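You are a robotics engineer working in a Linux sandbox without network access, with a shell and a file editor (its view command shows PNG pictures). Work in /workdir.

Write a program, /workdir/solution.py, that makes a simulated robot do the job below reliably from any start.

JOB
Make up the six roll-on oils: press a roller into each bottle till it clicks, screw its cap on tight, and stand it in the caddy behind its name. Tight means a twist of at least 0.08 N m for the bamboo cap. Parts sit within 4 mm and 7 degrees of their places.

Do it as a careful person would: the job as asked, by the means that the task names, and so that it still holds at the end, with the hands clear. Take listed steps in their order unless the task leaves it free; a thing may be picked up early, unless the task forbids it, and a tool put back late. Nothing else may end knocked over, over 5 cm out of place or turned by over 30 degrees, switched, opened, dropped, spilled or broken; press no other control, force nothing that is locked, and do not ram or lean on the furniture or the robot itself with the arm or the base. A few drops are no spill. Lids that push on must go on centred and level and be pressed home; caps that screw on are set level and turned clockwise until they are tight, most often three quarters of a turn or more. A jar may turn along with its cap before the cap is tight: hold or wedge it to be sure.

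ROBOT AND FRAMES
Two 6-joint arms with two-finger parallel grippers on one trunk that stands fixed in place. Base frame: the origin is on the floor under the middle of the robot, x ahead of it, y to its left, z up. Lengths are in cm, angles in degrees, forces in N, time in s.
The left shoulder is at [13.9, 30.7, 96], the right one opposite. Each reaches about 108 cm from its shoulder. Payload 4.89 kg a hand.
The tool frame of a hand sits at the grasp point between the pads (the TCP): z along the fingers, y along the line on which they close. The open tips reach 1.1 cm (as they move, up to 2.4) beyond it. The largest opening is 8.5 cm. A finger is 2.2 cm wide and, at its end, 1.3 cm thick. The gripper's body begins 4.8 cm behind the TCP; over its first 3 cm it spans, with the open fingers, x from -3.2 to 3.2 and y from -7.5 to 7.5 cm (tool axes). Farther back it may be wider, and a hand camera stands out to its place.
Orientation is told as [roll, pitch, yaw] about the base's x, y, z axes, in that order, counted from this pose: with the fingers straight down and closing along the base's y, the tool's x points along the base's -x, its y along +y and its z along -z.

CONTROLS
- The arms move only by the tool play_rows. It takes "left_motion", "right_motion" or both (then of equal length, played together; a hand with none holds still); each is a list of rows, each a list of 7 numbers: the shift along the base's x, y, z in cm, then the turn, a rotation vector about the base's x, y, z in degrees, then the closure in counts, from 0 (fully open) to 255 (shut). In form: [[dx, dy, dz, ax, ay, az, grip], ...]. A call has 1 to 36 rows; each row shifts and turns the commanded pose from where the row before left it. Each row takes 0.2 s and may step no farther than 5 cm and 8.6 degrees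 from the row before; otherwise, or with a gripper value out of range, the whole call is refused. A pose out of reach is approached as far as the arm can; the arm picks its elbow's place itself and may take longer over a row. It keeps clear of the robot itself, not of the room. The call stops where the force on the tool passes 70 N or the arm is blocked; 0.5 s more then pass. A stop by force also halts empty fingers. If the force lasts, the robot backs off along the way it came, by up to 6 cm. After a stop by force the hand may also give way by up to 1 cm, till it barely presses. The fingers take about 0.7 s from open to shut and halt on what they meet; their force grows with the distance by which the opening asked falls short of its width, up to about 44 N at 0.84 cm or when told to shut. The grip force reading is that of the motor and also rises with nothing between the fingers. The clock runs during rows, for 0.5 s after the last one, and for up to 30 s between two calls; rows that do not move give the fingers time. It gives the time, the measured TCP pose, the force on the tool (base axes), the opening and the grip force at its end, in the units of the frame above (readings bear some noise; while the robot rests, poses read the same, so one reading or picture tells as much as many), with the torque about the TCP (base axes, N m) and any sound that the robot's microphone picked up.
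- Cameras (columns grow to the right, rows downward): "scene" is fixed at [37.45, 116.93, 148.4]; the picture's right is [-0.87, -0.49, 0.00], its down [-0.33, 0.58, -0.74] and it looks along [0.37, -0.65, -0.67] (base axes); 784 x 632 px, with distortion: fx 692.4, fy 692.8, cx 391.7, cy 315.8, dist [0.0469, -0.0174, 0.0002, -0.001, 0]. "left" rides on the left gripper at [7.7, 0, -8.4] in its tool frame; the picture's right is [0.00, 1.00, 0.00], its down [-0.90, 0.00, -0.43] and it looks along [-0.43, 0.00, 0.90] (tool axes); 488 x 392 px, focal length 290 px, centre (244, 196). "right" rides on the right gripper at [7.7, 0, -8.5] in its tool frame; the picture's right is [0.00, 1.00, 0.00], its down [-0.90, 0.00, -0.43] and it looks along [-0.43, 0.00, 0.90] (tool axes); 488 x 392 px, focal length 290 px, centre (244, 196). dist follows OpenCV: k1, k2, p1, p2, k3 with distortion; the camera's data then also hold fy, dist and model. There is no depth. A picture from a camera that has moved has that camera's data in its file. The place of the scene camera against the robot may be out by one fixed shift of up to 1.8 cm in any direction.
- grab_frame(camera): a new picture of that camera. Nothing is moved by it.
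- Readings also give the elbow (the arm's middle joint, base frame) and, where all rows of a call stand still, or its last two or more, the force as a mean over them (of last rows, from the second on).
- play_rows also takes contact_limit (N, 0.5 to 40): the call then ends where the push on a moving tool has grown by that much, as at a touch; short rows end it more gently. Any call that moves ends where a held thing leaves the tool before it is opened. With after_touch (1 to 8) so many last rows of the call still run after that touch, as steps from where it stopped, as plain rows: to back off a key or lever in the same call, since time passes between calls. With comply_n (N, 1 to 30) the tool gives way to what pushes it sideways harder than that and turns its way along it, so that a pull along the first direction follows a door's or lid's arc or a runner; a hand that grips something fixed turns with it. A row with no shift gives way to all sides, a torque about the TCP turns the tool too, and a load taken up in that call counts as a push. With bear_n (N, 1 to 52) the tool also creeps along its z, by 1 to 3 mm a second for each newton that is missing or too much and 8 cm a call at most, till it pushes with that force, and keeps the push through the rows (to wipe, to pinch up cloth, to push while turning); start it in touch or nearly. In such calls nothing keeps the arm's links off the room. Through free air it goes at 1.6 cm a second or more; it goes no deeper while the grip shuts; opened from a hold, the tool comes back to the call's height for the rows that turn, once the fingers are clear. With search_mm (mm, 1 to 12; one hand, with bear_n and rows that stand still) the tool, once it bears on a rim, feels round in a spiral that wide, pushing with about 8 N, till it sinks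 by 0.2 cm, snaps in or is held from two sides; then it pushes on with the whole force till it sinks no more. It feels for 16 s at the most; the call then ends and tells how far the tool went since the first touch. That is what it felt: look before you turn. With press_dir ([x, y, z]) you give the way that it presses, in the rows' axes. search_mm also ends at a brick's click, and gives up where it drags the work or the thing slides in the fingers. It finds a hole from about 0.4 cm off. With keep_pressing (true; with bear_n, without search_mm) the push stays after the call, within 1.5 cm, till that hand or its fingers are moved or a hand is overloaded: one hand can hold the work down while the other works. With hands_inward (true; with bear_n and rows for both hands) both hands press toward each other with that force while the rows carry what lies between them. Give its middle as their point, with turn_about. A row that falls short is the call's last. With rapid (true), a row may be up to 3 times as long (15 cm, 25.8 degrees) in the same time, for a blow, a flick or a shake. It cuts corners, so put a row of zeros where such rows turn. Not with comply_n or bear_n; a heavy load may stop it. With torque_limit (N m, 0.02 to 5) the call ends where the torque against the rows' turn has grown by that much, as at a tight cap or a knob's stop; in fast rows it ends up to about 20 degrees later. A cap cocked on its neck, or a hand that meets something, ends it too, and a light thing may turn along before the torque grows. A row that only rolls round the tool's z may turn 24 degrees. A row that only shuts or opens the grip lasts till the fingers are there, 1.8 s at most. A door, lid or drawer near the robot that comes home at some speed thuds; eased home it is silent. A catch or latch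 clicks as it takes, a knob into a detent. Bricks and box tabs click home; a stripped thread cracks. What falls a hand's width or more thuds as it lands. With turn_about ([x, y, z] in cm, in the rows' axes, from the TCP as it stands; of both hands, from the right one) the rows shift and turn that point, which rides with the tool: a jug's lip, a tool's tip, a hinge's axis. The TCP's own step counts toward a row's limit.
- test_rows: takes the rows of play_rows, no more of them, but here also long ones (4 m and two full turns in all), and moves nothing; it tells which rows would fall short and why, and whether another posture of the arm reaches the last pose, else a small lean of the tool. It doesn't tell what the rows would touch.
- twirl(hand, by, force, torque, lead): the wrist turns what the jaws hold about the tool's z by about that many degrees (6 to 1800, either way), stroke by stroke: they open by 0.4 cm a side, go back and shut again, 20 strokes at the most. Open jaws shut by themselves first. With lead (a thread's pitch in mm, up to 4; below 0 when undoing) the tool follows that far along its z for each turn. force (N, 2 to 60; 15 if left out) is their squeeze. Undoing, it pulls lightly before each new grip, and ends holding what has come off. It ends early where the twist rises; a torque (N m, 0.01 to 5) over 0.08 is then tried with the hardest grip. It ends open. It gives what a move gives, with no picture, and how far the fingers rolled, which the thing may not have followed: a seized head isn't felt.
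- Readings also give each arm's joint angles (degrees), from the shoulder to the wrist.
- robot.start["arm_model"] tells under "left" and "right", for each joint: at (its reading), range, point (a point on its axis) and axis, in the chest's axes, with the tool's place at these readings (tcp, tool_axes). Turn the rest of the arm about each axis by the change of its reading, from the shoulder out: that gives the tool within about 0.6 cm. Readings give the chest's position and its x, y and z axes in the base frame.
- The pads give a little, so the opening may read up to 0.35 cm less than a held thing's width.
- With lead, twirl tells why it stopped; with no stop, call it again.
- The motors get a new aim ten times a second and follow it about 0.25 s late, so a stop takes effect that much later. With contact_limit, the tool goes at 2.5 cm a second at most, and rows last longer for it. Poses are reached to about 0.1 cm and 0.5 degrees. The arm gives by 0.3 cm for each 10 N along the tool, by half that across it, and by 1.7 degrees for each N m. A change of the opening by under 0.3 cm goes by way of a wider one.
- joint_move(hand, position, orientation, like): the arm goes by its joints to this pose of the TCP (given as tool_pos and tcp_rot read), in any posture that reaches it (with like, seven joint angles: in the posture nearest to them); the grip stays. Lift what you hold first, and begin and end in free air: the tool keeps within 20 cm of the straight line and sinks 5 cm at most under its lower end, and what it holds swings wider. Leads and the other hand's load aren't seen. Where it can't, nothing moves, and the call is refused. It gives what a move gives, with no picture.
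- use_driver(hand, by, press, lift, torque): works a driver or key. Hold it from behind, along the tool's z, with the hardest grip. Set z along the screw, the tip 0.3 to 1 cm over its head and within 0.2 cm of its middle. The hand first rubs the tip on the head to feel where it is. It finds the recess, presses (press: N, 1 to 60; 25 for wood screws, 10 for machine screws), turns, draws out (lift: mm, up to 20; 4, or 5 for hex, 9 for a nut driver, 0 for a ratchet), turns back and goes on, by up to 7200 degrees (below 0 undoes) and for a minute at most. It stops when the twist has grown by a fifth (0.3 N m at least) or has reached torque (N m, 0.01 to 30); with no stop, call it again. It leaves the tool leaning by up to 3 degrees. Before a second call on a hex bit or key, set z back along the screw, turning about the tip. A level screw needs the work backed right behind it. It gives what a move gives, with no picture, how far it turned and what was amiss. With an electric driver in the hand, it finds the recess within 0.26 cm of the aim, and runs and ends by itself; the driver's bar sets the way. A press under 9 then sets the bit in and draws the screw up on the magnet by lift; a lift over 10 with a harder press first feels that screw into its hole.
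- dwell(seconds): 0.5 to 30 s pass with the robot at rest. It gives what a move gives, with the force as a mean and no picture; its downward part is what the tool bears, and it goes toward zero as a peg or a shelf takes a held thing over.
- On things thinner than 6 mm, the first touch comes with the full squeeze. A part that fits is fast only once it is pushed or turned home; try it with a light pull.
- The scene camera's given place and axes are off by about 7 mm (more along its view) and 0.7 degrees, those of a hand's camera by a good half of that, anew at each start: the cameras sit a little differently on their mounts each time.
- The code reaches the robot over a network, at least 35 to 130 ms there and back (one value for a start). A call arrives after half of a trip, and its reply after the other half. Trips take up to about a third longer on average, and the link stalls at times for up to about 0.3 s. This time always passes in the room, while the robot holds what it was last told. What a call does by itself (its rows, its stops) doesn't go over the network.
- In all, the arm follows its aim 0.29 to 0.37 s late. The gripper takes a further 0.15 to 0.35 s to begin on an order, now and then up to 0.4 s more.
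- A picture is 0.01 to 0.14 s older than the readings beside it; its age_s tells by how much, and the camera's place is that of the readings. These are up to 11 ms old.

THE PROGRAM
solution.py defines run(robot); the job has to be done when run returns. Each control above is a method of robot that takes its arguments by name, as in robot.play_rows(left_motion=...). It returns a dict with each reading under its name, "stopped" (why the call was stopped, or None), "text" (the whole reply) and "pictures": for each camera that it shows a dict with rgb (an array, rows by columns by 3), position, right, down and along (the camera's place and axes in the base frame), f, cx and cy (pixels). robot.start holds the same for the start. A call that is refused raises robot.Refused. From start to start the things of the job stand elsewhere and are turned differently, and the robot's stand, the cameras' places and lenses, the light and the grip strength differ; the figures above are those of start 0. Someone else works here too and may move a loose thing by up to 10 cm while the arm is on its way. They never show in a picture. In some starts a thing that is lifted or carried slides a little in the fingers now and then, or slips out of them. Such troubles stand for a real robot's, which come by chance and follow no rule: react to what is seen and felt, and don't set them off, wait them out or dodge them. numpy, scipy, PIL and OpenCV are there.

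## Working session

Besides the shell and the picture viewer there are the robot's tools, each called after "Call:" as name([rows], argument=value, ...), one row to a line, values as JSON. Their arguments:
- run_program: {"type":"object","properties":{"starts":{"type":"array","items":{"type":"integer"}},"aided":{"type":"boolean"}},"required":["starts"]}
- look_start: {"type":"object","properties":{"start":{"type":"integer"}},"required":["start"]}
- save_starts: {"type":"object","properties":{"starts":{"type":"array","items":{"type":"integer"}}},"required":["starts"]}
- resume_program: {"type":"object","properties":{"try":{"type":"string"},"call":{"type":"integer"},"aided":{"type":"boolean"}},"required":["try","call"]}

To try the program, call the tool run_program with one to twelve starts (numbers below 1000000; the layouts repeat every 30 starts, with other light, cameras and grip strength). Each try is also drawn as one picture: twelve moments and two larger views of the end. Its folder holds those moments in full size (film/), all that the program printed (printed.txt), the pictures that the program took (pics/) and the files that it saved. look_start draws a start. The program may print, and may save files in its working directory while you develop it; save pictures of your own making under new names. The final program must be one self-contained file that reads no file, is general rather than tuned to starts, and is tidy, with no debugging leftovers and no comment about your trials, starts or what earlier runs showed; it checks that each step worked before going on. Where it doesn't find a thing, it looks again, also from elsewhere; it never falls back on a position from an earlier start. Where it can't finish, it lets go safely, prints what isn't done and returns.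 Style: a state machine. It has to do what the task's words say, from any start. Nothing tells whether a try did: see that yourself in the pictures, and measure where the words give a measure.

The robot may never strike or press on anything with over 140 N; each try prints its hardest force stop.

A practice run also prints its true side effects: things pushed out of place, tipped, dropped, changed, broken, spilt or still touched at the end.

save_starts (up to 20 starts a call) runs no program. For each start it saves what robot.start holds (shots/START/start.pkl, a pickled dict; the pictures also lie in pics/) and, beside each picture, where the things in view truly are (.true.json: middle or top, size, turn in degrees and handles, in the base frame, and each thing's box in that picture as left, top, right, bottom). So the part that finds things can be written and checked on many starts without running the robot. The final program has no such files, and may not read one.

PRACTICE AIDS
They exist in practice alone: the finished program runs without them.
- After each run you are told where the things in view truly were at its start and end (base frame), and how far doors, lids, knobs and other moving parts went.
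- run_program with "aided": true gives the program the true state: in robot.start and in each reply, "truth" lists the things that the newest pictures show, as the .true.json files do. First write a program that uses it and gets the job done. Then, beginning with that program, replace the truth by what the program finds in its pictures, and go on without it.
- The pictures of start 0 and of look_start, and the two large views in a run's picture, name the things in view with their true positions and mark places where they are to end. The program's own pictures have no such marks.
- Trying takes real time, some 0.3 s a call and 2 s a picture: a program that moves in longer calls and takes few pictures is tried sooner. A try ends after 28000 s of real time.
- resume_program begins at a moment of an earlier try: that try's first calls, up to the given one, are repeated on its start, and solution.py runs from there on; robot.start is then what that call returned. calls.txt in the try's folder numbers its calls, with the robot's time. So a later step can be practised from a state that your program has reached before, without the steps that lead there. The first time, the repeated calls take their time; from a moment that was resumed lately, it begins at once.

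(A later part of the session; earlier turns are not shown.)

View /workdir/v/card.png

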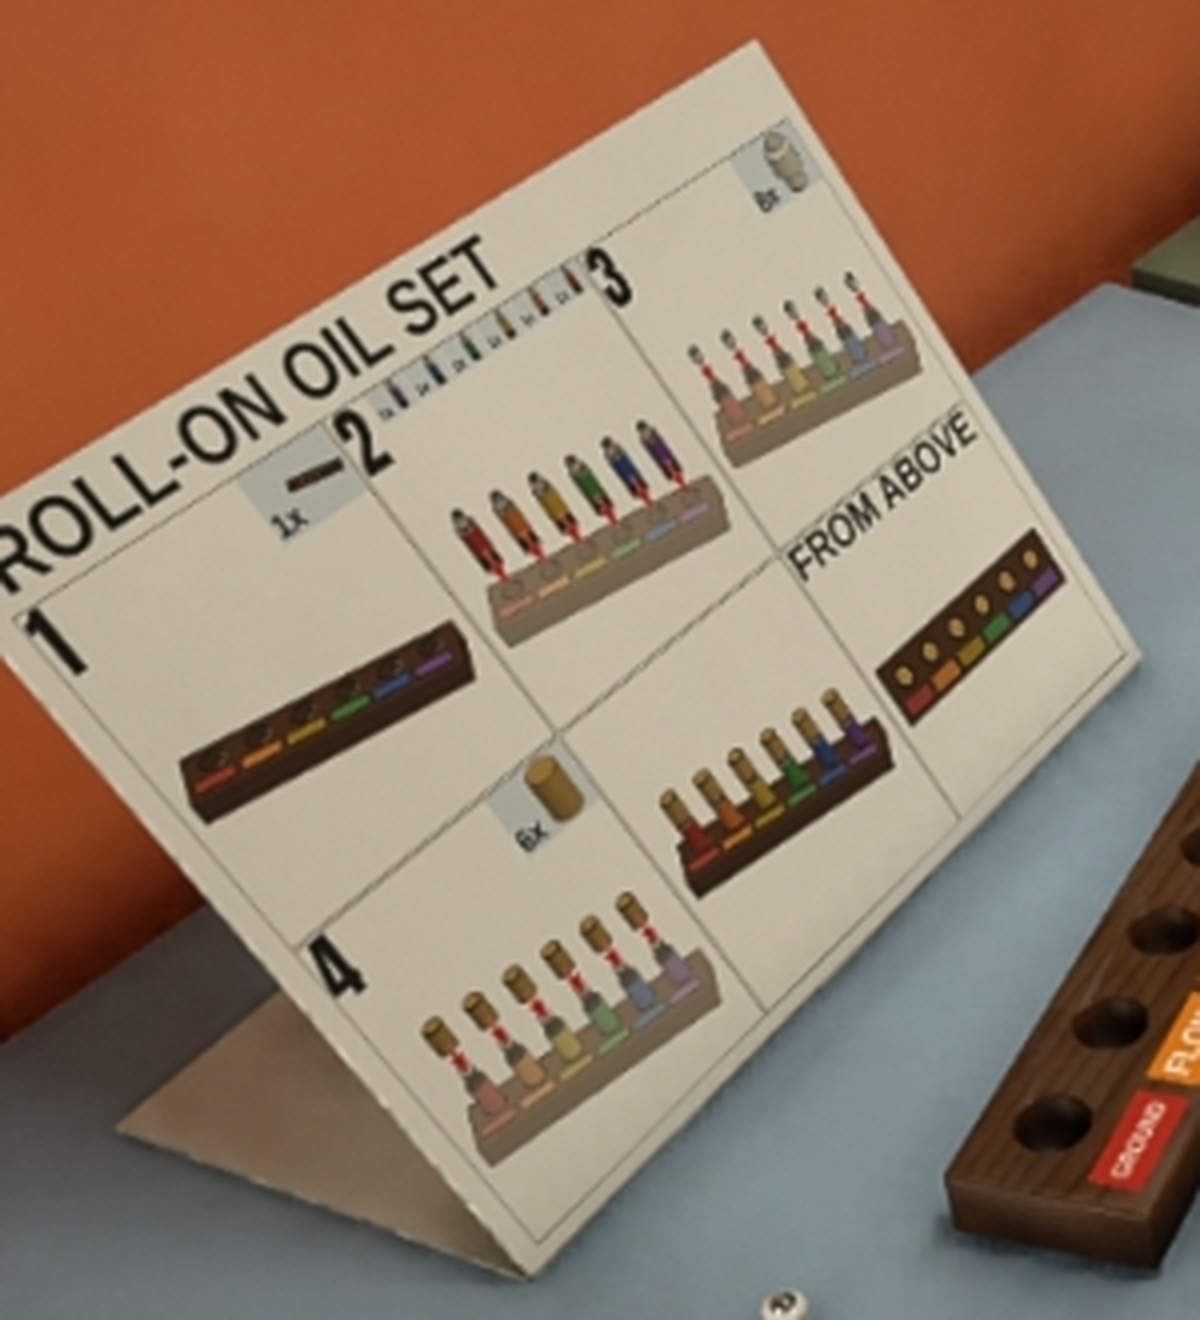

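View /workdir/v/things.png

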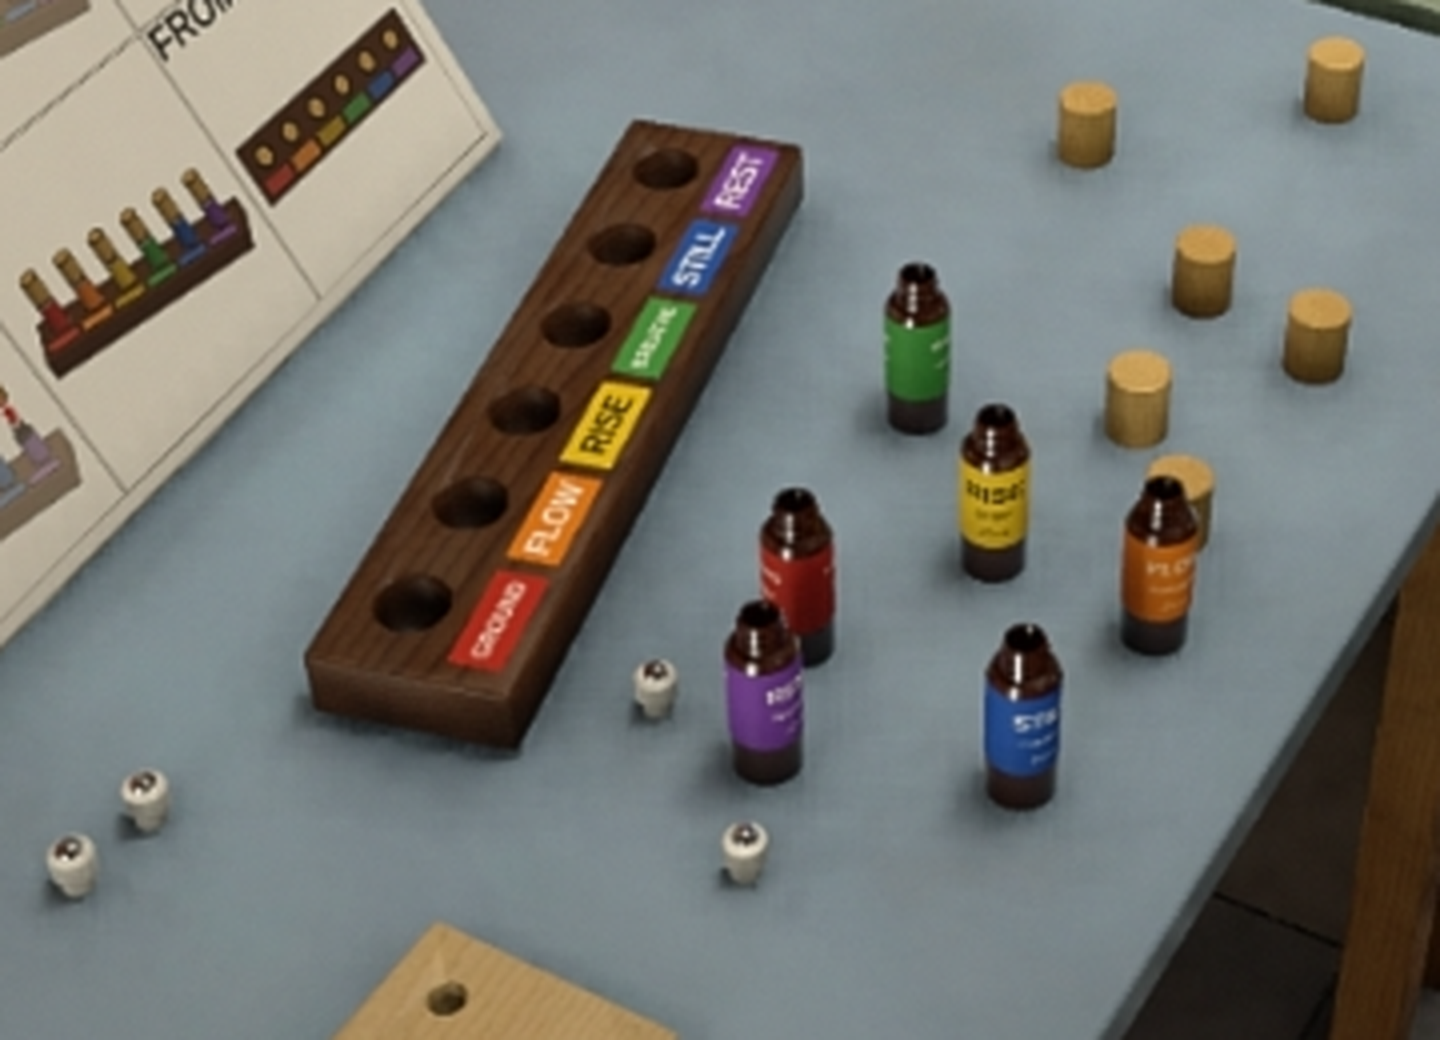

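View /workdir/v/m0.png

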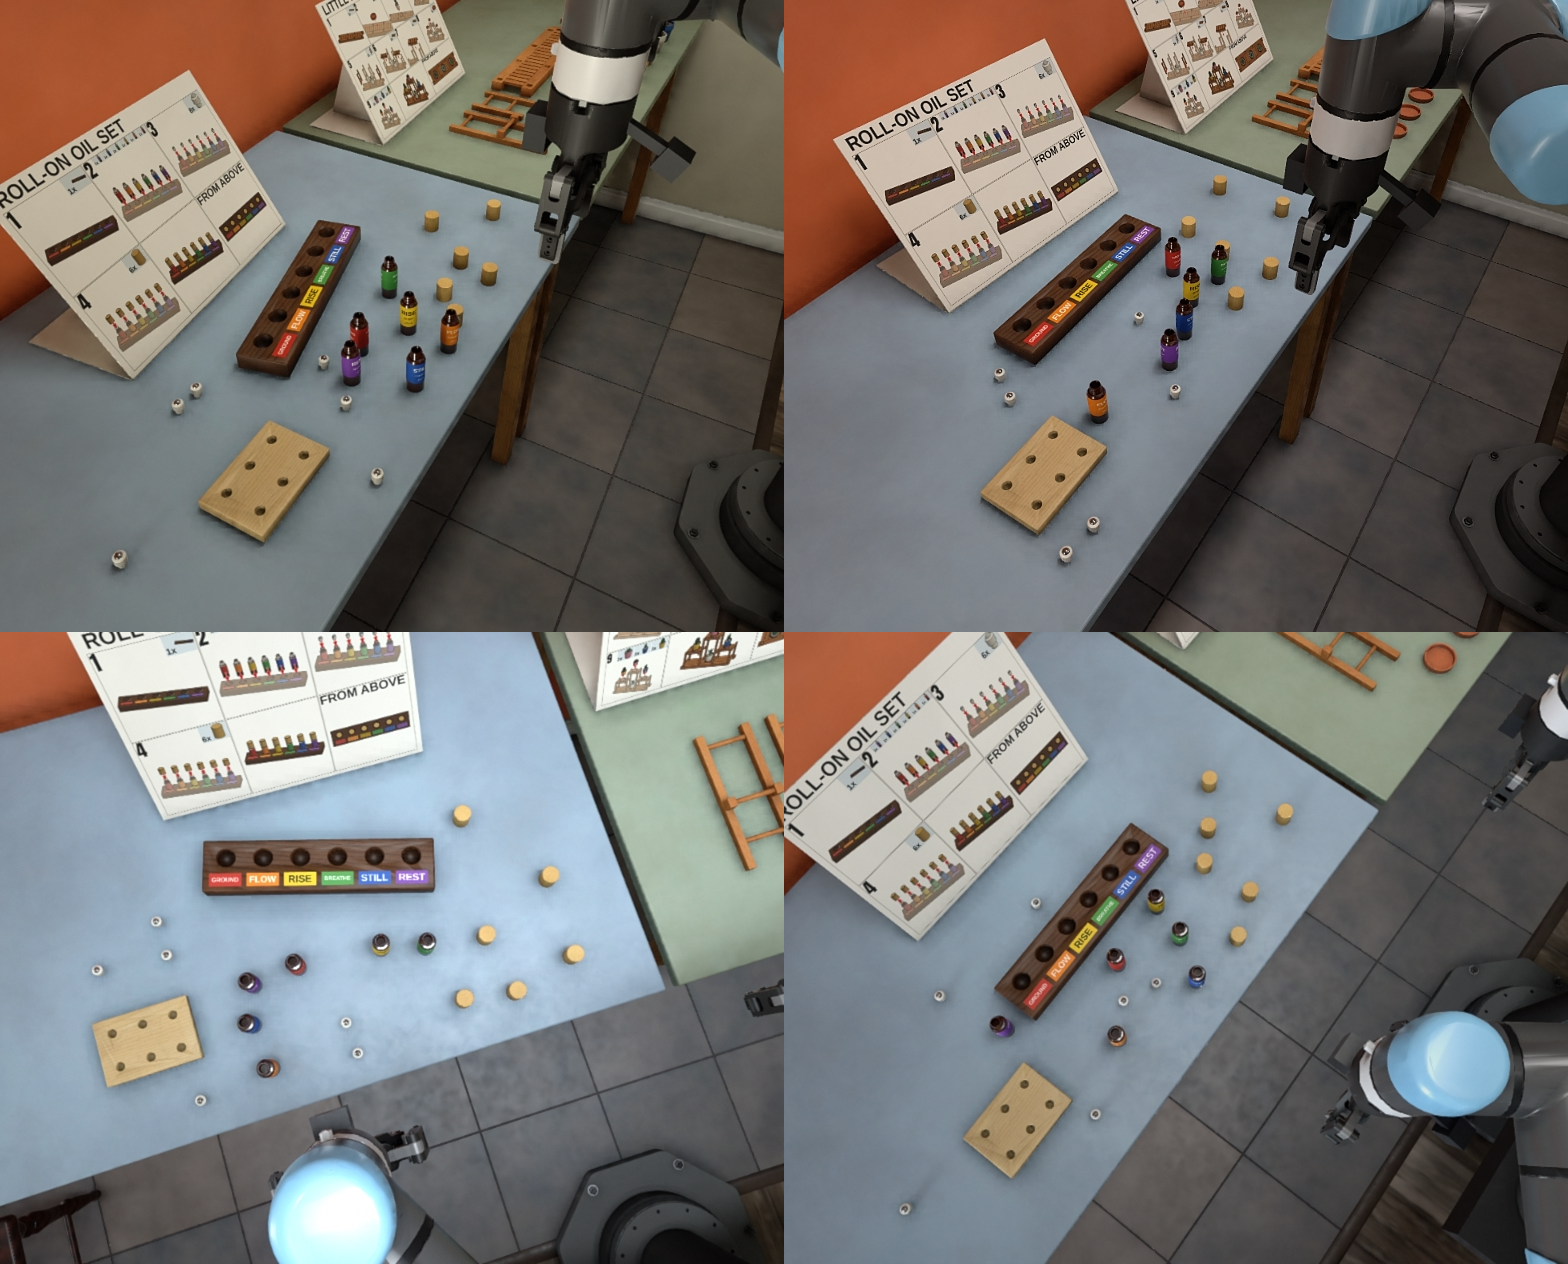

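View /workdir/v/m4.png

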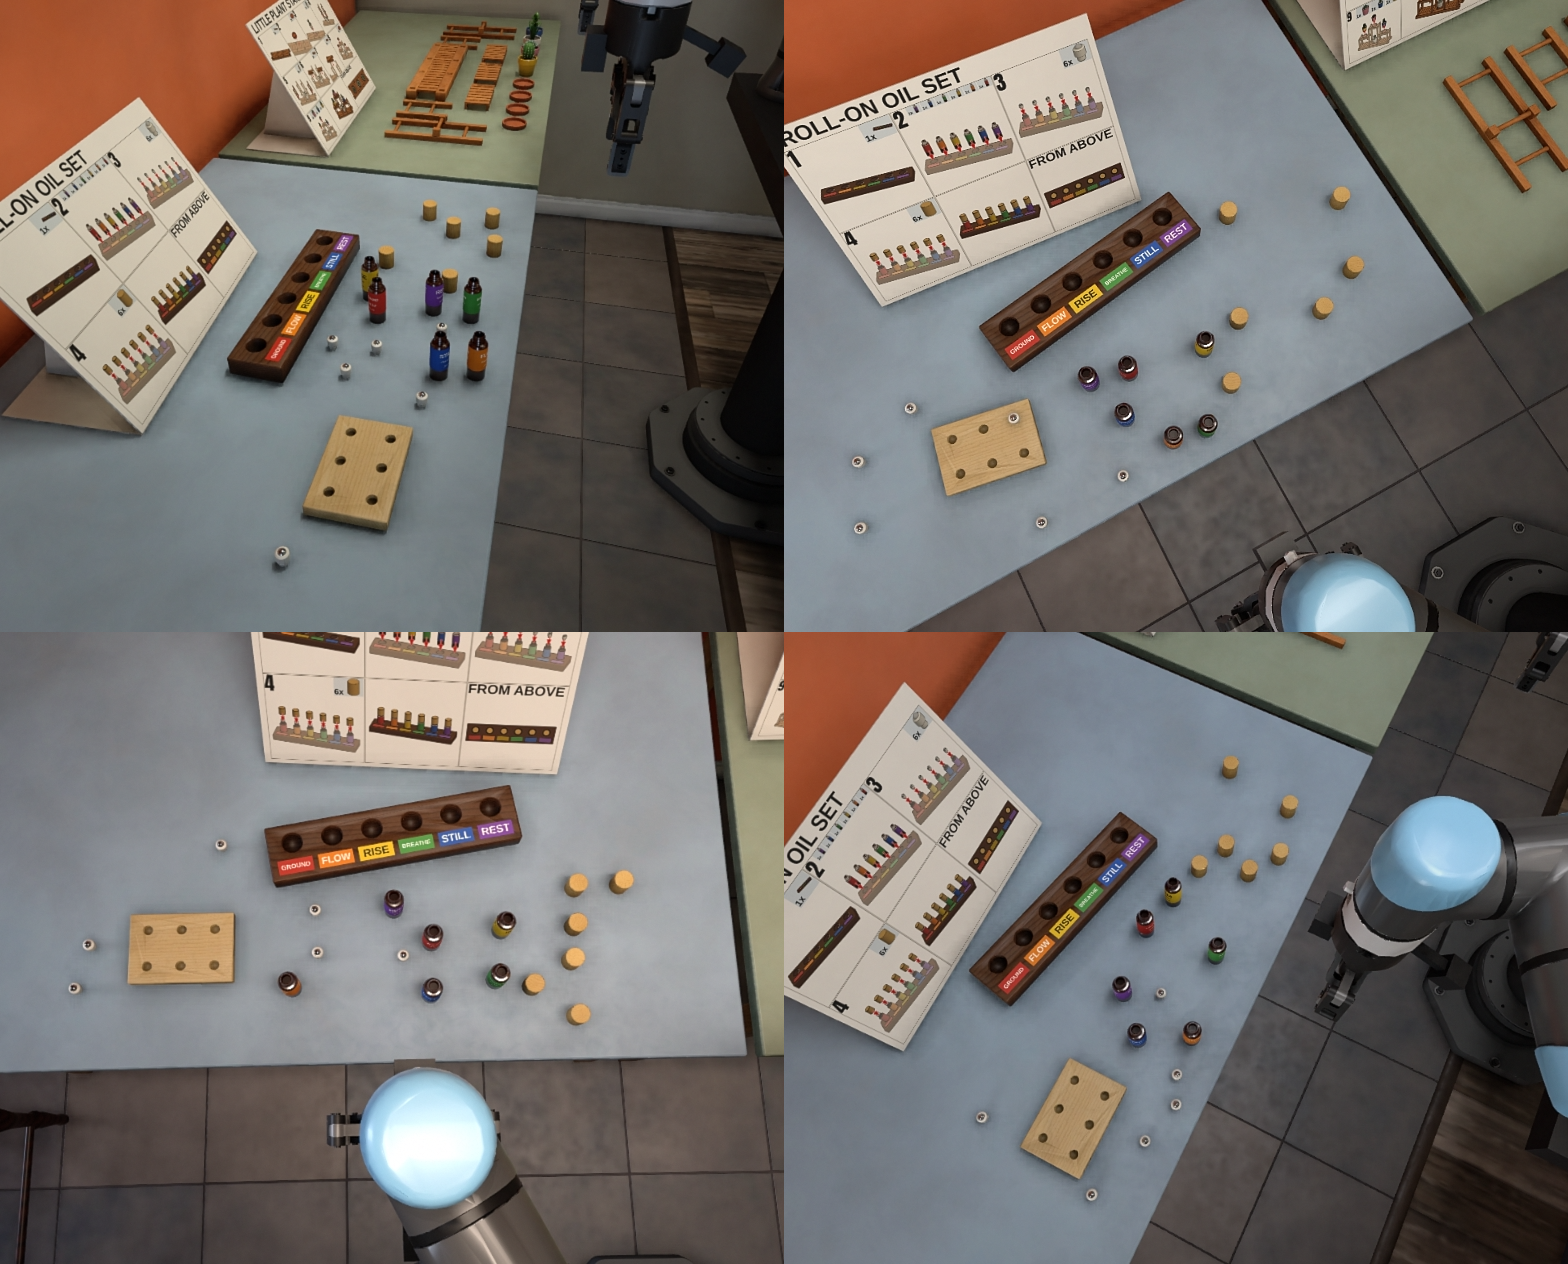

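```bash
cd /workdir; cat > tr.py <<'E'
import json,pickle,glob,numpy as np
def truth(s):
    T={}
    for c in ['scene','left','right']:
        try: d=json.load(open(f'shots/{s}/pics/000_{c}.true.json'))
        except: continue
        for t in d['things']:
            T[(t['name'],tuple(t['centre']))]=t
    return list(T.values())
if __name__=='__main__':
  for s in range(20):
    d=pickle.load(open(f'shots/{s}/start.pkl','rb'))
    T=truth(s)
    print(s,'L',d['left_tool_pos'],d['left_tcp_rot'],'R',d['right_tool_pos'],'chest',d['chest position'],d['chest axes'][0],'cam',d['pictures']['scene']['position'], d['pictures']['left']['f'])
    for t in T:
        if 'caddy' in t['name']: print('   caddy',t['centre'],t['yaw'])
    print('   bot',[(t['centre'][0],t['centre'][1]) for t in T if 'bottle' in t['name']])
    print('   rol',[tuple(t['centre']) for t in T if 'roller' in t['name']])
    print('   cap',[(t['centre'][0],t['centre'][1]) for t in T if 'cap' in t['name']])
    print('   oth',[(t['name'],t['centre'],t['size']) for t in T if not any(k in t['name'] for k in ['cap','roller','bottle','caddy'])], 'tilts',set(t['tilt'] for t in T))
E
python3 tr.py
```

```text
0 L [50.64, 56.8, 106.25] [0.0, 0.0, 0.0] R [56.04, 0.95, 101.92] chest [-0.01, 0.01, 96.0] [1.0, 0.0, 0.0] cam [ 37.45 116.93 148.4 ] 290.1
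   caddy [91.2, 49.1, 75.6] -76.0
   bot [(77.2, 55.4), (65.9, 48.5), (73.1, 47.9), (79.8, 41.8), (66.8, 57.6), (75.2, 60.9)]
   rol [(63.6, 73.8, 75.1), (80.1, 60.6, 75.1), (92.6, 73.6, 75.1), (92.8, 77.1, 75.1), (83.2, 97.0, 75.1)]
   cap [(72.9, 29.1), (67.0, 30.8), (73.8, 13.0), (67.6, 43.1)]
   oth [] tilts {0}
1 L [52.64, 54.34, 103.42] [0.0, 0.0, 0.0] R [47.3, 3.54, 107.42] chest [0.01, 0.01, 96.0] [1.0, 0.0, 0.0] cam [ 36.5  109.38 153.1 ] 290.1
   caddy [93.2, 49.8, 75.6] -89.0
   bot [(83.0, 38.3), (75.3, 69.3), (76.4, 43.0), (75.5, 35.8), (73.6, 49.6), (72.1, 56.0)]
   rol [(91.7, 71.8, 75.1), (68.3, 60.4, 75.1), (81.1, 51.2, 75.1), (66.1, 87.7, 75.1), (87.5, 74.2, 75.1)]
   cap [(70.0, 39.4), (68.7, 29.7), (74.7, 13.1), (77.8, 30.3)]
   oth [] tilts {0}
2 L [54.0, 54.2, 107.7] [0.0, 0.0, 0.0] R [56.0, 2.9, 102.32] chest [-0.01, -0.01, 95.99] [1.0, 0.0, 0.0] cam [ 61.59  47.64 181.15] 290.1
   caddy [93.1, 49.0, 75.6] -106.0
   bot [(79.4, 56.6), (66.2, 64.6), (78.4, 43.8), (76.6, 37.3), (73.1, 65.5), (78.8, 63.8)]
   rol [(86.9, 74.7, 75.1), (87.8, 84.9, 75.1), (69.2, 52.1, 75.1), (64.4, 51.8, 75.1), (92.3, 74.8, 75.1)]
   cap [(67.3, 34.4), (66.0, 26.6), (68.6, 16.6), (75.4, 28.1)]
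   oth [] tilts {0}
3 L [41.81, 51.28, 103.35] [0.0, 0.0, 0.0] R [47.21, 4.41, 98.88] chest [0.01, 0.01, 95.99] [1.0, 0.0, 0.0] cam [ 54.72  68.06 187.49] 290.1
   caddy [87.1, 50.1, 75.6] -90.0
   bot [(78.5, 52.6), (71.0, 61.9), (79.3, 41.2), (73.1, 43.2), (66.7, 47.2), (86.0, 71.3)]
   rol [(73.9, 56.9, 75.1), (95.2, 52.7, 75.1), (66.6, 73.0, 75.1), (97.4, 73.5, 75.1), (71.5, 51.5, 75.1)]
   cap [(68.5, 30.3), (85.5, 18.3), (71.8, 15.7), (77.3, 30.8)]
   oth [] tilts {0}
4 L [51.87, 55.65, 106.28] [0.0, 0.0, 0.0] R [55.81, 5.31, 106.14] chest [-0.01, -0.0, 96.0] [1.0, 0.0, 0.0] cam [ 58.83 127.91 138.9 ] 290.1
   caddy [93.0, 50.8, 75.6] -92.0
   bot [(80.7, 51.7), (64.6, 60.9), (83.1, 46.6), (66.9, 48.7), (69.5, 61.9), (72.8, 48.1)]
   rol [(85.4, 59.5, 75.1), (70.6, 53.3, 75.1), (70.7, 67.9, 75.1), (80.4, 93.3, 75.1), (81.9, 64.9, 75.1)]
   cap [(82.8, 37.1), (73.3, 25.2), (66.9, 20.5), (71.4, 41.6)]
   oth [] tilts {0}
5 L [43.66, 52.04, 103.76] [0.0, 0.0, 0.0] R [56.03, -2.04, 102.69] chest [0.01, 0.02, 96.0] [1.0, 0.0, 0.0] cam [ 53.12  59.87 185.17] 290.1
   caddy [91.2, 52.3, 75.6] -80.0
   bot [(76.4, 53.9), (64.7, 52.9), (74.4, 42.6), (63.9, 48.0), (70.7, 57.4), (77.7, 59.5)]
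   rol [(63.6, 61.4, 75.1), (74.2, 95.5, 75.1), (63.3, 73.9, 75.1), (82.6, 92.6, 75.1), (77.8, 71.3, 76.1)]
   cap [(67.9, 41.7), (71.3, 24.2), (85.3, 12.6), (75.8, 36.0)]
   oth [] tilts {0}
6 L [51.63, 50.91, 107.61] [0.0, 0.0, 0.0] R [56.04, 0.94, 100.07] chest [-0.01, 0.01, 95.99] [1.0, 0.0, 0.0] cam [ 52.64  53.48 183.53] 290.1
   caddy [90.8, 51.4, 75.6] -80.0
   bot [(75.9, 46.5), (69.9, 65.6), (77.4, 36.8), (70.4, 37.9), (68.7, 46.8), (80.6, 51.6)]
   rol [(90.1, 75.5, 75.1), (80.5, 62.4, 75.1), (76.2, 92.9, 75.1), (73.9, 50.5, 75.1), (74.5, 62.1, 75.1)]
   cap [(69.5, 33.0), (65.3, 27.2), (83.6, 20.0), (83.2, 26.3)]
   oth [] tilts {0}
7 L [52.38, 53.41, 104.73] [0.0, 0.0, 0.0] R [46.9, 6.93, 106.94] chest [0.01, 0.01, 95.99] [1.0, 0.0, 0.0] cam [ 58.43  80.58 179.14] 290.1
   caddy [92.4, 52.8, 75.6] -103.0
   bot [(79.7, 50.4), (65.7, 62.5), (78.3, 43.9), (68.0, 49.4), (72.7, 66.3), (78.0, 61.2)]
   rol [(65.1, 68.6, 75.1), (64.9, 78.9, 75.1), (87.2, 86.4, 75.1), (68.2, 88.4, 75.1), (72.8, 58.8, 75.1)]
   cap [(69.4, 34.4), (76.9, 37.3), (68.4, 20.9), (74.6, 32.1)]
   oth [] tilts {0}
8 L [44.71, 44.64, 101.04] [0.0, 0.0, 0.0] R [55.98, -1.72, 109.55] chest [-0.01, -0.01, 96.01] [1.0, 0.0, 0.0] cam [ 42.31  46.91 179.37] 290.1
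   caddy [91.6, 51.0, 75.6] -92.0
   bot [(77.6, 47.9), (73.5, 61.1), (74.8, 41.5), (63.4, 47.6), (72.9, 53.0), (81.3, 53.6)]
   rol [(77.0, 70.3, 75.1), (68.5, 62.7, 75.1), (80.9, 70.7, 75.1), (82.2, 62.3, 75.1), (62.7, 84.2, 75.1)]
   cap [(64.2, 37.6), (63.3, 27.3), (85.8, 30.1), (82.3, 39.0)]
   oth [] tilts {0}
9 L [39.93, 50.56, 108.59] [0.0, 0.0, 0.0] R [46.78, 7.77, 107.29] chest [0.02, 0.01, 96.01] [1.0, 0.0, 0.0] cam [ 55.82  56.77 175.75] 290.1
   caddy [91.6, 54.9, 75.6] -90.0
   bot [(80.0, 49.3), (67.3, 60.1), (81.8, 39.9), (63.2, 52.8), (68.5, 54.0), (78.5, 53.7)]
   rol [(84.5, 51.4, 75.1), (83.3, 44.5, 75.1), (80.8, 62.8, 75.1), (77.3, 62.9, 75.1), (71.6, 69.6, 75.1)]
   cap [(72.4, 39.3), (71.1, 26.5), (71.9, 15.4), (84.3, 32.9)]
   oth [] tilts {0}
10 L [46.76, 62.27, 103.94] [0.0, 0.0, 0.0] R [55.9, 4.4, 102.43] chest [-0.01, 0.01, 96.0] [1.0, 0.0, 0.0] cam [ 51.7   58.41 181.11] 290.1
   caddy [94.1, 53.4, 75.6] -90.0
   bot [(84.1, 60.8), (67.7, 65.3), (74.8, 48.9), (66.0, 46.4), (68.7, 52.8), (76.2, 59.3)]
   rol [(86.2, 47.6, 75.1), (65.1, 59.4, 75.1), (67.8, 72.0, 75.1), (77.8, 68.7, 75.1), (76.5, 92.7, 75.1)]
   cap [(75.7, 42.8), (65.0, 23.9), (80.0, 11.5), (72.2, 37.7)]
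   oth [] tilts {0}
11 L [30.27, 72.61, 101.0] [0.0, 0.0, 0.0] R [56.01, -1.15, 108.06] chest [0.01, -0.0, 95.99] [1.0, 0.0, 0.0] cam [ 17.06  91.58 160.16] 290.1
   caddy [94.4, 50.4, 75.6] -88.0
   bot [(81.1, 55.8), (70.0, 62.8), (76.1, 44.6), (68.9, 41.0), (74.7, 49.9), (76.5, 63.2)]
   rol [(80.6, 68.5, 75.1), (66.8, 52.8, 75.1), (64.6, 96.0, 75.1), (70.2, 67.8, 75.1), (81.1, 92.5, 75.1)]
   cap [(83.9, 35.5), (72.5, 30.5), (85.9, 10.1), (91.2, 27.4)]
   oth [] tilts {0}
12 L [46.66, 49.23, 103.99] [0.0, 0.0, 0.0] R [47.3, 3.42, 107.77] chest [0.0, -0.02, 95.99] [1.0, 0.0, 0.0] cam [ 52.2   56.46 188.62] 290.1
   caddy [90.5, 48.4, 75.6] -93.0
   bot [(81.0, 51.1), (64.6, 50.2), (79.9, 42.5), (69.4, 43.7), (75.3, 55.9), (81.3, 60.1)]
   rol [(90.8, 71.0, 75.1), (64.7, 55.9, 75.1), (91.8, 97.5, 75.1), (70.8, 58.1, 75.1), (68.1, 69.2, 75.1)]
   cap [(64.3, 36.3), (85.0, 22.5), (69.5, 21.5), (81.3, 31.7)]
   oth [] tilts {0}
13 L [45.44, 46.95, 98.72] [0.0, 0.0, 0.0] R [55.98, 3.24, 101.66] chest [0.01, 0.01, 96.01] [1.0, 0.0, 0.0] cam [ 57.28  53.43 183.75] 290.1
   caddy [91.1, 56.7, 75.6] -89.0
   bot [(82.7, 53.7), (75.6, 67.6), (75.4, 46.4), (71.1, 41.9), (75.9, 55.5), (81.2, 65.1)]
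   rol [(68.8, 69.3, 75.1), (84.4, 78.9, 75.1), (66.8, 94.6, 75.1), (83.9, 75.0, 75.1), (64.6, 82.7, 75.1)]
   cap [(65.2, 40.8), (68.9, 35.2), (83.1, 17.1), (85.9, 29.6)]
   oth [] tilts {0}
14 L [48.15, 51.82, 99.1] [0.0, 0.0, 0.0] R [56.0, 2.65, 103.28] chest [-0.0, -0.01, 95.99] [1.0, 0.0, 0.0] cam [ 49.26  55.97 176.5 ] 290.1
   caddy [89.6, 49.8, 75.6] -83.0
   bot [(75.4, 51.1), (71.0, 63.2), (74.1, 41.0), (68.2, 45.6), (80.3, 45.6), (74.8, 58.3)]
   rol [(94.2, 71.3, 75.1), (66.2, 59.6, 75.1), (63.3, 78.6, 75.1), (70.5, 57.7, 75.1), (83.0, 82.7, 75.1)]
   cap [(68.6, 37.4), (68.6, 27.3), (83.7, 10.8), (75.2, 31.9)]
   oth [] tilts {0}
15 L [40.78, 46.59, 99.31] [0.0, 0.0, 0.0] R [55.91, 3.57, 105.96] chest [0.0, -0.01, 96.0] [1.0, 0.0, 0.0] cam [ 38.22  57.97 175.01] 290.1
   caddy [93.1, 48.5, 75.6] -108.0
   bot [(80.7, 54.0), (69.0, 62.3), (76.6, 38.3), (68.9, 37.6), (65.4, 47.3), (77.0, 61.3)]
   rol [(83.9, 72.7, 75.1), (90.0, 83.2, 75.1), (62.8, 71.6, 75.1), (80.3, 66.6, 75.1), (65.2, 67.5, 75.1)]
   cap [(70.6, 32.1), (67.3, 20.2), (63.4, 29.5), (79.6, 32.3)]
   oth [] tilts {0}
16 L [38.53, 47.86, 103.66] [0.0, 0.0, 0.0] R [56.0, -2.91, 102.57] chest [0.02, 0.0, 96.0] [1.0, 0.0, 0.0] cam [ 37.44  41.55 182.7 ] 290.1
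   caddy [90.1, 48.6, 75.6] -88.0
   bot [(78.0, 55.9), (78.6, 67.4), (80.5, 41.4), (74.8, 45.2), (67.7, 45.6), (77.8, 60.5)]
   rol [(82.0, 50.6, 75.1), (98.0, 70.4, 75.1), (71.2, 97.4, 75.1), (84.1, 80.2, 75.1), (82.4, 56.6, 75.1)]
   cap [(73.2, 31.3), (84.0, 16.1), (81.9, 9.1), (89.3, 23.6)]
   oth [] tilts {0}
17 L [45.29, 51.55, 101.28] [0.0, 0.0, 0.0] R [55.82, -4.93, 104.75] chest [-0.01, 0.01, 96.0] [1.0, 0.0, 0.0] cam [ 60.19  49.31 179.94] 290.1
   caddy [89.7, 48.0, 75.6] -89.0
   bot [(74.5, 47.9), (80.7, 68.9), (79.5, 47.4), (69.8, 35.2), (68.1, 50.9), (74.1, 63.9)]
   rol [(73.8, 69.2, 75.1), (75.9, 57.8, 75.1), (64.7, 62.0, 75.1), (100.5, 61.5, 75.1), (65.6, 75.7, 75.1)]
   cap [(74.9, 36.9), (66.0, 23.8), (71.3, 14.0), (81.9, 36.3)]
   oth [] tilts {0}
18 L [37.54, 47.32, 109.27] [0.0, -0.1, 0.0] R [56.02, -0.47, 109.34] chest [0.01, 0.01, 95.98] [1.0, 0.0, 0.0] cam [ 61.4   50.48 180.14] 290.1
   caddy [88.7, 50.6, 75.6] -89.0
   bot [(76.8, 52.3), (69.2, 67.3), (78.5, 45.9), (71.6, 47.5), (65.8, 48.0), (72.9, 57.4)]
   rol [(93.4, 73.7, 75.1), (83.5, 78.4, 75.1), (98.2, 59.2, 75.1), (74.5, 66.4, 75.1), (87.0, 77.0, 75.1)]
   cap [(66.9, 30.8), (72.2, 24.2), (77.3, 12.1), (69.2, 41.6)]
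   oth [] tilts {0}
19 L [30.83, 72.6, 99.44] [0.0, 0.0, 0.0] R [56.02, 0.95, 107.85] chest [0.0, 0.01, 96.01] [1.0, 0.0, 0.0] cam [ 53.47  38.13 185.72] 290.1
   caddy [90.0, 52.3, 75.6] -90.0
   bot [(77.2, 53.0), (71.8, 58.2), (73.1, 48.1), (71.3, 39.8), (65.6, 45.5), (78.7, 62.1)]
   rol [(96.5, 74.6, 75.1), (76.7, 58.1, 75.1), (81.9, 56.7, 75.1), (76.2, 66.6, 75.1), (97.7, 65.5, 75.1)]
   cap [(83.6, 25.2), (73.1, 26.5), (83.8, 9.9), (76.4, 42.0)]
   oth [] tilts {0}
```

View /workdir/v/m8.png

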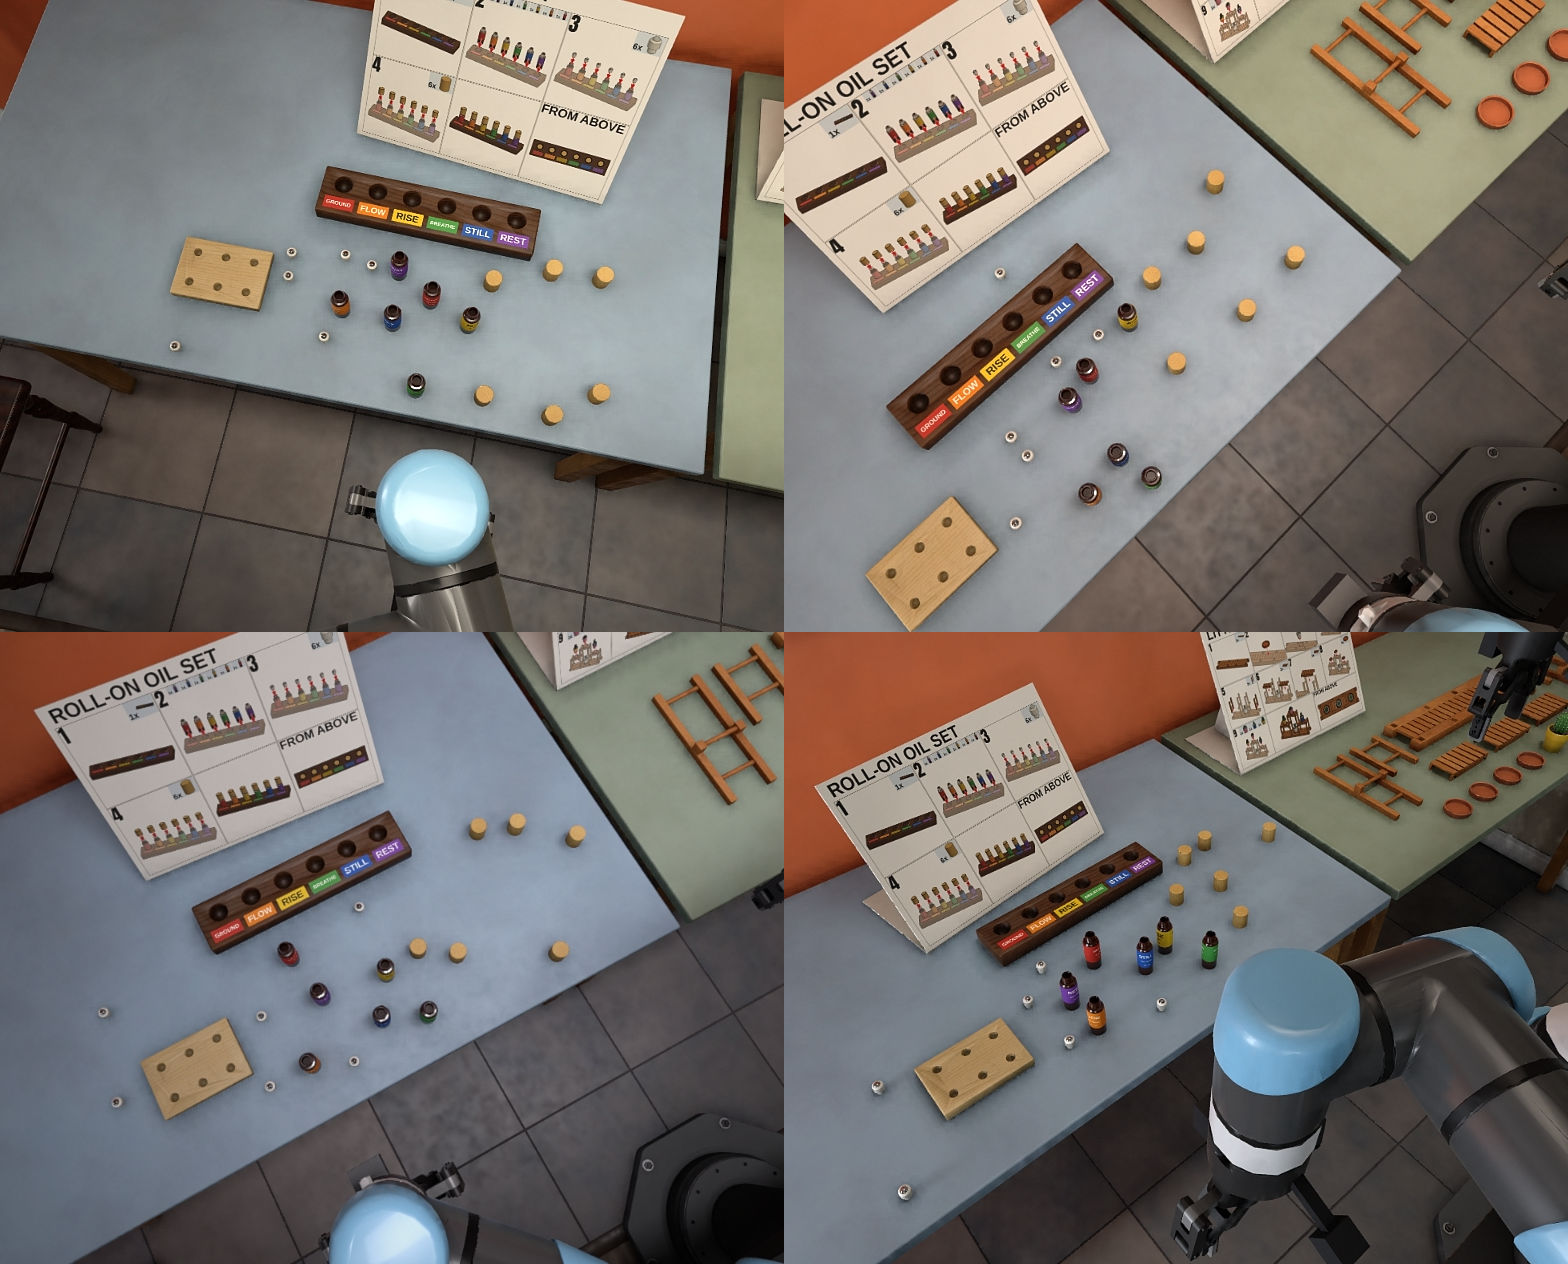

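```bash
cd /workdir; cat > kin.py <<'E'
import numpy as np, pickle
from scipy.spatial.transform import Rotation as Rot
R0=np.diag([-1.,1,-1])
def rpy(r,p,y): return Rot.from_euler('xyz',[r,p,y],degrees=True).as_matrix()@R0
def rot(ax,deg): return Rot.from_rotvec(np.asarray(ax,float)*np.radians(deg)).as_matrix()
class Arm:
    def __init__(s,m,chest):
        s.idx=[i for i,a in enumerate(m['axis']) if np.linalg.norm(a)>.5]
        s.at=np.array(m['at'])[s.idx]; s.rng=np.array(m['range'])[s.idx]
        s.pt=np.array(m['point'])[s.idx]+chest; s.ax=np.array(m['axis'])[s.idx]
        s.ax/=np.linalg.norm(s.ax,axis=1)[:,None]
        s.tcp=np.array(m['tcp'])+chest; s.R=np.array(m['tool_axes']).T
    def fk(s,q):
        R=np.eye(3);t=np.zeros(3);P=[];A=[]
        for i in range(6):
            P.append(R@s.pt[i]+t);A.append(R@s.ax[i])
            Ri=rot(s.ax[i],q[i]-s.at[i]); t=t+R@(s.pt[i]-Ri@s.pt[i]); R=R@Ri
        return R@s.tcp+t,R@s.R,np.array(P),np.array(A)
    def ik(s,p,R,q0=None,n=60):
        q=np.array(s.at if q0 is None else q0,float)
        for _ in range(n):
            p1,R1,P,A=s.fk(q)
            e=np.r_[p-p1,20*Rot.from_matrix(R@R1.T).as_rotvec()]
            if np.linalg.norm(e)<.01: return q
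            J=np.vstack([np.cross(A,p1-P).T,20*A.T])
            d=np.degrees(np.linalg.solve(J.T@J+.5*np.eye(6),J.T@e))
            q=np.clip(q+d*min(1,25/np.abs(d).max()),s.rng[:,0],s.rng[:,1])
        return None
if __name__=='__main__':
    d=pickle.load(open('shots/0/start.pkl','rb'))
    L=Arm(d['arm_model']['left'],np.array([0,0,96.]));Rr=Arm(d['arm_model']['right'],np.array([0,0,96.]))
    np.set_printoptions(precision=1,suppress=True,linewidth=150)
    for p in [(70,20,76),(85,10,76),(91,27,76),(96,50,83),(98,50,83),(98,50,93),(99,35,83),(100,66,83),(100.5,61.5,76),(91.8,97.5,76),(83,97,76),(65,96,76)]:
        az=np.degrees(np.arctan2(p[1]-42,p[0]-6))
        for t in range(0,60,3):
            R=rot([0,0,1],az)@rot([0,1,0],-t)@R0
            q=L.ik(np.array(p),R)
            if q is not None: print(p,'r',round(np.hypot(p[0]-6,p[1]-42),1),'tilt',t,q);break
    print('right vise')
    for p in [(66,12,77.5),(66,25,77.5),(66,35,77.5),(66,45,77.5)]:
      for az in (0,30,45,60,90):
        for flip in (0,180):
          R=rot([0,0,1],az)@rot([0,1,0],-80)@R0@rot([0,0,1],flip)
          sols=[]
          rs=np.random.RandomState(0)
          for k in range(25):
            q=Rr.ik(np.array(p),R,Rr.at if k==0 else rs.uniform(Rr.rng[:,0],Rr.rng[:,1]),40)
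            if q is not None and not any(np.abs(q-z).max()<2 for z in sols): sols.append(q)
          if flip==180: print(p,az,flip,sols)
E
python3 kin.py
```

```text
(70, 20, 76) r 67.7 tilt 0 [  7.6  41.8  92.6 134.5  90.  -11.4]
(85, 10, 76) r 85.2 tilt 0 [ 13.   63.2  49.2 112.4  90.   -9. ]
(91, 27, 76) r 86.3 tilt 0 [  1.1  65.1  45.4 110.5  90.   -8.9]
(96, 50, 83) r 90.4 tilt 0 [-13.6  71.2  22.5  93.7  90.   -8.5]
(98, 50, 83) r 92.3 tilt 3 [-13.4  74.3  17.   94.2  89.6  -8.4]
(98, 50, 93) r 92.3 tilt 6 [-13.5  70.7  10.5  87.1  89.1  -8.5]
(99, 35, 83) r 93.3 tilt 6 [-4.2 73.  20.4 99.4 89.1 -8.4]
(100, 66, 83) r 97.0 tilt 12 [-22.7  82.2   3.7  97.8  88.3  -8.2]
(100.5, 61.5, 76) r 96.5 tilt 12 [-20.1  80.2  18.  110.1  88.3  -8.2]
(91.8, 97.5, 76) r 102.2 tilt 27 [-41.3  86.8  11.1 124.6  86.2  -7.5]
(83, 97, 76) r 94.6 tilt 6 [-43.9  81.8  12.5 100.3  89.1  -8.3]
(65, 96, 76) r 80.0 tilt 0 [-52.1  55.5  64.9 120.4  90.   -9.6]
right vise
(66, 12, 77.5) 0 180 [array([  44.3,   76.7,   72.9,  225.7,  133.4, -170.4]), array([  44.3,   59.7,   71.9,   27.8, -133.5,    9.6])]
(66, 12, 77.5) 30 180 [array([ 33.5,  51.8,  89.7,  41.6, -93.4,   0.6])]
(66, 12, 77.5) 45 180 [array([ 27.1,  51.3,  91. ,  41.8, -72.4,  -3.2])]
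(66, 12, 77.5) 60 180 [array([ 21.5,  72.9,  86. , 236.1,  52.2, 172.1]), array([ 21.5,  53.1,  87. ,  37.4, -52.2,  -7.9])]
(66, 12, 77.5) 90 180 [array([ 15.2,  74.3,  76.2, 206.5,  18.1, 147.4]), array([ 15.2,  67.3,  57.6,   0.9, -18.1, -32.6])]
(66, 25, 77.5) 0 180 [array([  51.5,   87.8,   42.8,  204.8,  140.4, -167.7]), array([  51.5,   76.4,   35.5,    6.1, -140.4,   12.3])]
(66, 25, 77.5) 30 180 [array([  43. ,   61.9,   66.7,   28.3, -102.9,    2.3])]
(66, 25, 77.5) 45 180 [array([ 37.6,  60.1,  70.7,  30.7, -82.7,  -1.3])]
(66, 25, 77.5) 60 180 [array([ 32.4,  78.5,  67.6, 224.9,  62.8, 174.8]), array([ 32.4,  61.1,  68.6,  28.4, -62.9,  -5.2])]
(66, 25, 77.5) 90 180 [array([ 25.3,  83. ,  54.1, 204.7,  27.1, 159.8]), array([ 25.3,  74.4,  40.5,   2.5, -27.1, -20.2])]
(66, 35, 77.5) 0 180 []
(66, 35, 77.5) 30 180 [array([  48.7,   74.3,   39.8,   13.6, -108.4,    3.4])]
(66, 35, 77.5) 45 180 [array([ 43.9,  70.5,  47.9,  18.4, -89. ,  -0.2])]
(66, 35, 77.5) 60 180 [array([ 39.1,  70.8,  47.3,  17.4, -69.5,  -3.8])]
(66, 35, 77.5) 90 180 [array([ 31.9,  94.6,  26.6, 192.8,  33.3, 164.4])]
(66, 45, 77.5) 0 180 []
(66, 45, 77.5) 30 180 []
(66, 45, 77.5) 45 180 []
(66, 45, 77.5) 60 180 []
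(66, 45, 77.5) 90 180 []
```

```bash
cd /workdir; cat > xlib.py <<'E'
import numpy as np, pickle, time
from scipy.spatial.transform import Rotation as Rot
np.set_printoptions(precision=2,suppress=True,linewidth=150)
R0=np.diag([-1.,1,-1])
def rpy(r,p,y): return Rot.from_euler('xyz',[r,p,y],degrees=True).as_matrix()@R0
def to_rpy(R): return Rot.from_matrix(R@R0.T).as_euler('xyz',degrees=True)
def rot(ax,deg): return Rot.from_rotvec(np.asarray(ax,float)*np.radians(deg)).as_matrix()
X,Y,Z=np.eye(3)
class H:
    def __init__(s,robot):
        s.r=robot; s.last=robot.start; s.grip={'left':0,'right':0}
        for h in s.grip:
            if s.last[h+'_gripper_force']>3: s.grip[h]=255
            else: s.grip[h]=int(np.clip(255*(1-s.last[h+'_gripper_width']/8.5),0,255))
        s.truth=robot.start.get('truth')
    def pose(s,h): return np.array(s.last[h+'_tool_pos']),rpy(*s.last[h+'_tcp_rot'])
    def take(s,r,h='left',tag=''):
        if h+'_tool_pos' in r: s.last=r
        if r.get('truth'): s.truth=r['truth']
        L=s.last
        extra=[l for l in r['text'].split('\n') if not l.startswith(('left_','right_','chest','clock'))]
        print(tag,'t',L['clock'],h,L[h+'_tool_pos'],L[h+'_tcp_rot'],'F',L[h+'_ft_force'],'T',L[h+'_wrist_torque'],'w',L[h+'_gripper_width'],L[h+'_gripper_force'],r.get('stopped'),list(r.get('pictures',{})),[e[:400] for e in extra if not e.startswith('truth')])
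        return r
    def move(s,h,p=None,R=None,grip=None,step=3.,n=None,tag='',hold=0,**kw):
        p0,Ra=s.pose(h)
        p=p0 if p is None else np.array(p,float); R=Ra if R is None else R
        if grip is not None: s.grip[h]=int(grip)
        rv=Rot.from_matrix(R@Ra.T).as_rotvec(degrees=True)
        n=n or int(max(1,np.ceil(np.linalg.norm(p-p0)/step),np.ceil(np.linalg.norm(rv)/8)))
        rows=[list(np.r_[(p-p0)/n,rv/n])+[s.grip[h]]]*n+[[0]*6+[s.grip[h]]]*hold
        while rows:
            r=s.take(s.r.play_rows(**{h+'_motion':rows[:36]},**kw),h,tag); rows=rows[36:]
        return r
    def rows(s,h,rows,tag='',**kw):
        rows=[list(map(float,r))+([s.grip[h]] if len(r)==6 else []) for r in rows]; s.grip[h]=int(rows[-1][6])
        return s.take(s.r.play_rows(**{h+'_motion':rows},**kw),h,tag)
    def jaw(s,h,g,tag='jaw'): return s.rows(h,[[0]*6+[g]],tag)
    def snap(s,c,name=None):
        r=s.r.grab_frame(camera=c)
        if r.get('truth'): s.truth=r['truth']
        if name: pickle.dump(dict(pic=r['pictures'][c],last={k:v for k,v in s.last.items() if k!='pictures'},truth=r.get('truth')),open(name+'.pkl','wb'))
        return r['pictures'][c]
    def near(s,name,p):
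        c=[t for t in s.truth if name in t['name']]
        return min(c,key=lambda t:np.linalg.norm(np.array(t['centre'][:2])-np.array(p[:2]))) if c else None
    def show(s,name,p):
        t=s.near(name,p); print('   TRUE',t and {k:v for k,v in t.items() if k not in('box',)})
E
cat > e1.py <<'E'
def run(robot):
    h=H(robot)
    t0=time.time()
    h.move('left',[72,50,100],R0,tag='a'); print(time.time()-t0)
    print(h.last['text'])
    h.snap('left','s1'); print(time.time()-t0)
    h.move('left',[88,50,92],R0,tag='b'); h.snap('left','s2')
    h.move('left',[88,75,92],R0,tag='b'); h.snap('left','s3')
    h.move('left',[63.6,73.8,88],R0,tag='b')
    h.move('left',[63.6,73.8,78],R0,tag='b'); h.snap('left','s4')
    h.move('left',[63.6,73.8,75.6],R0,tag='b',grip=150); h.snap('left','s5')
    h.jaw('left',255); h.snap('left','s6'); h.show('roller',[63.6,73.8])
    h.move('left',[63.6,73.8,92],R0,tag='up'); h.snap('left','s7'); h.show('roller',[63.6,73.8])
    R=rot(Z,35)@rot(Y,-80)@R0@rot(Z,180)
    print(to_rpy(R))
    h.move('right',[48,5,100],tag='r')
    h.take(robot.joint_move(hand='right',position=[52,10,90],orientation=list(to_rpy(R)),like=[37.6,60.1,0,70.7,30.7,-82.7,-1.3]),'right')
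    print(h.last['text'])
    h.move('right',[60,20,78],R,tag='r'); h.snap('right','s8'); h.snap('scene','s9')
    print(time.time()-t0)
E
cat xlib.py e1.py > solution.py
```

```text
(no output)
```

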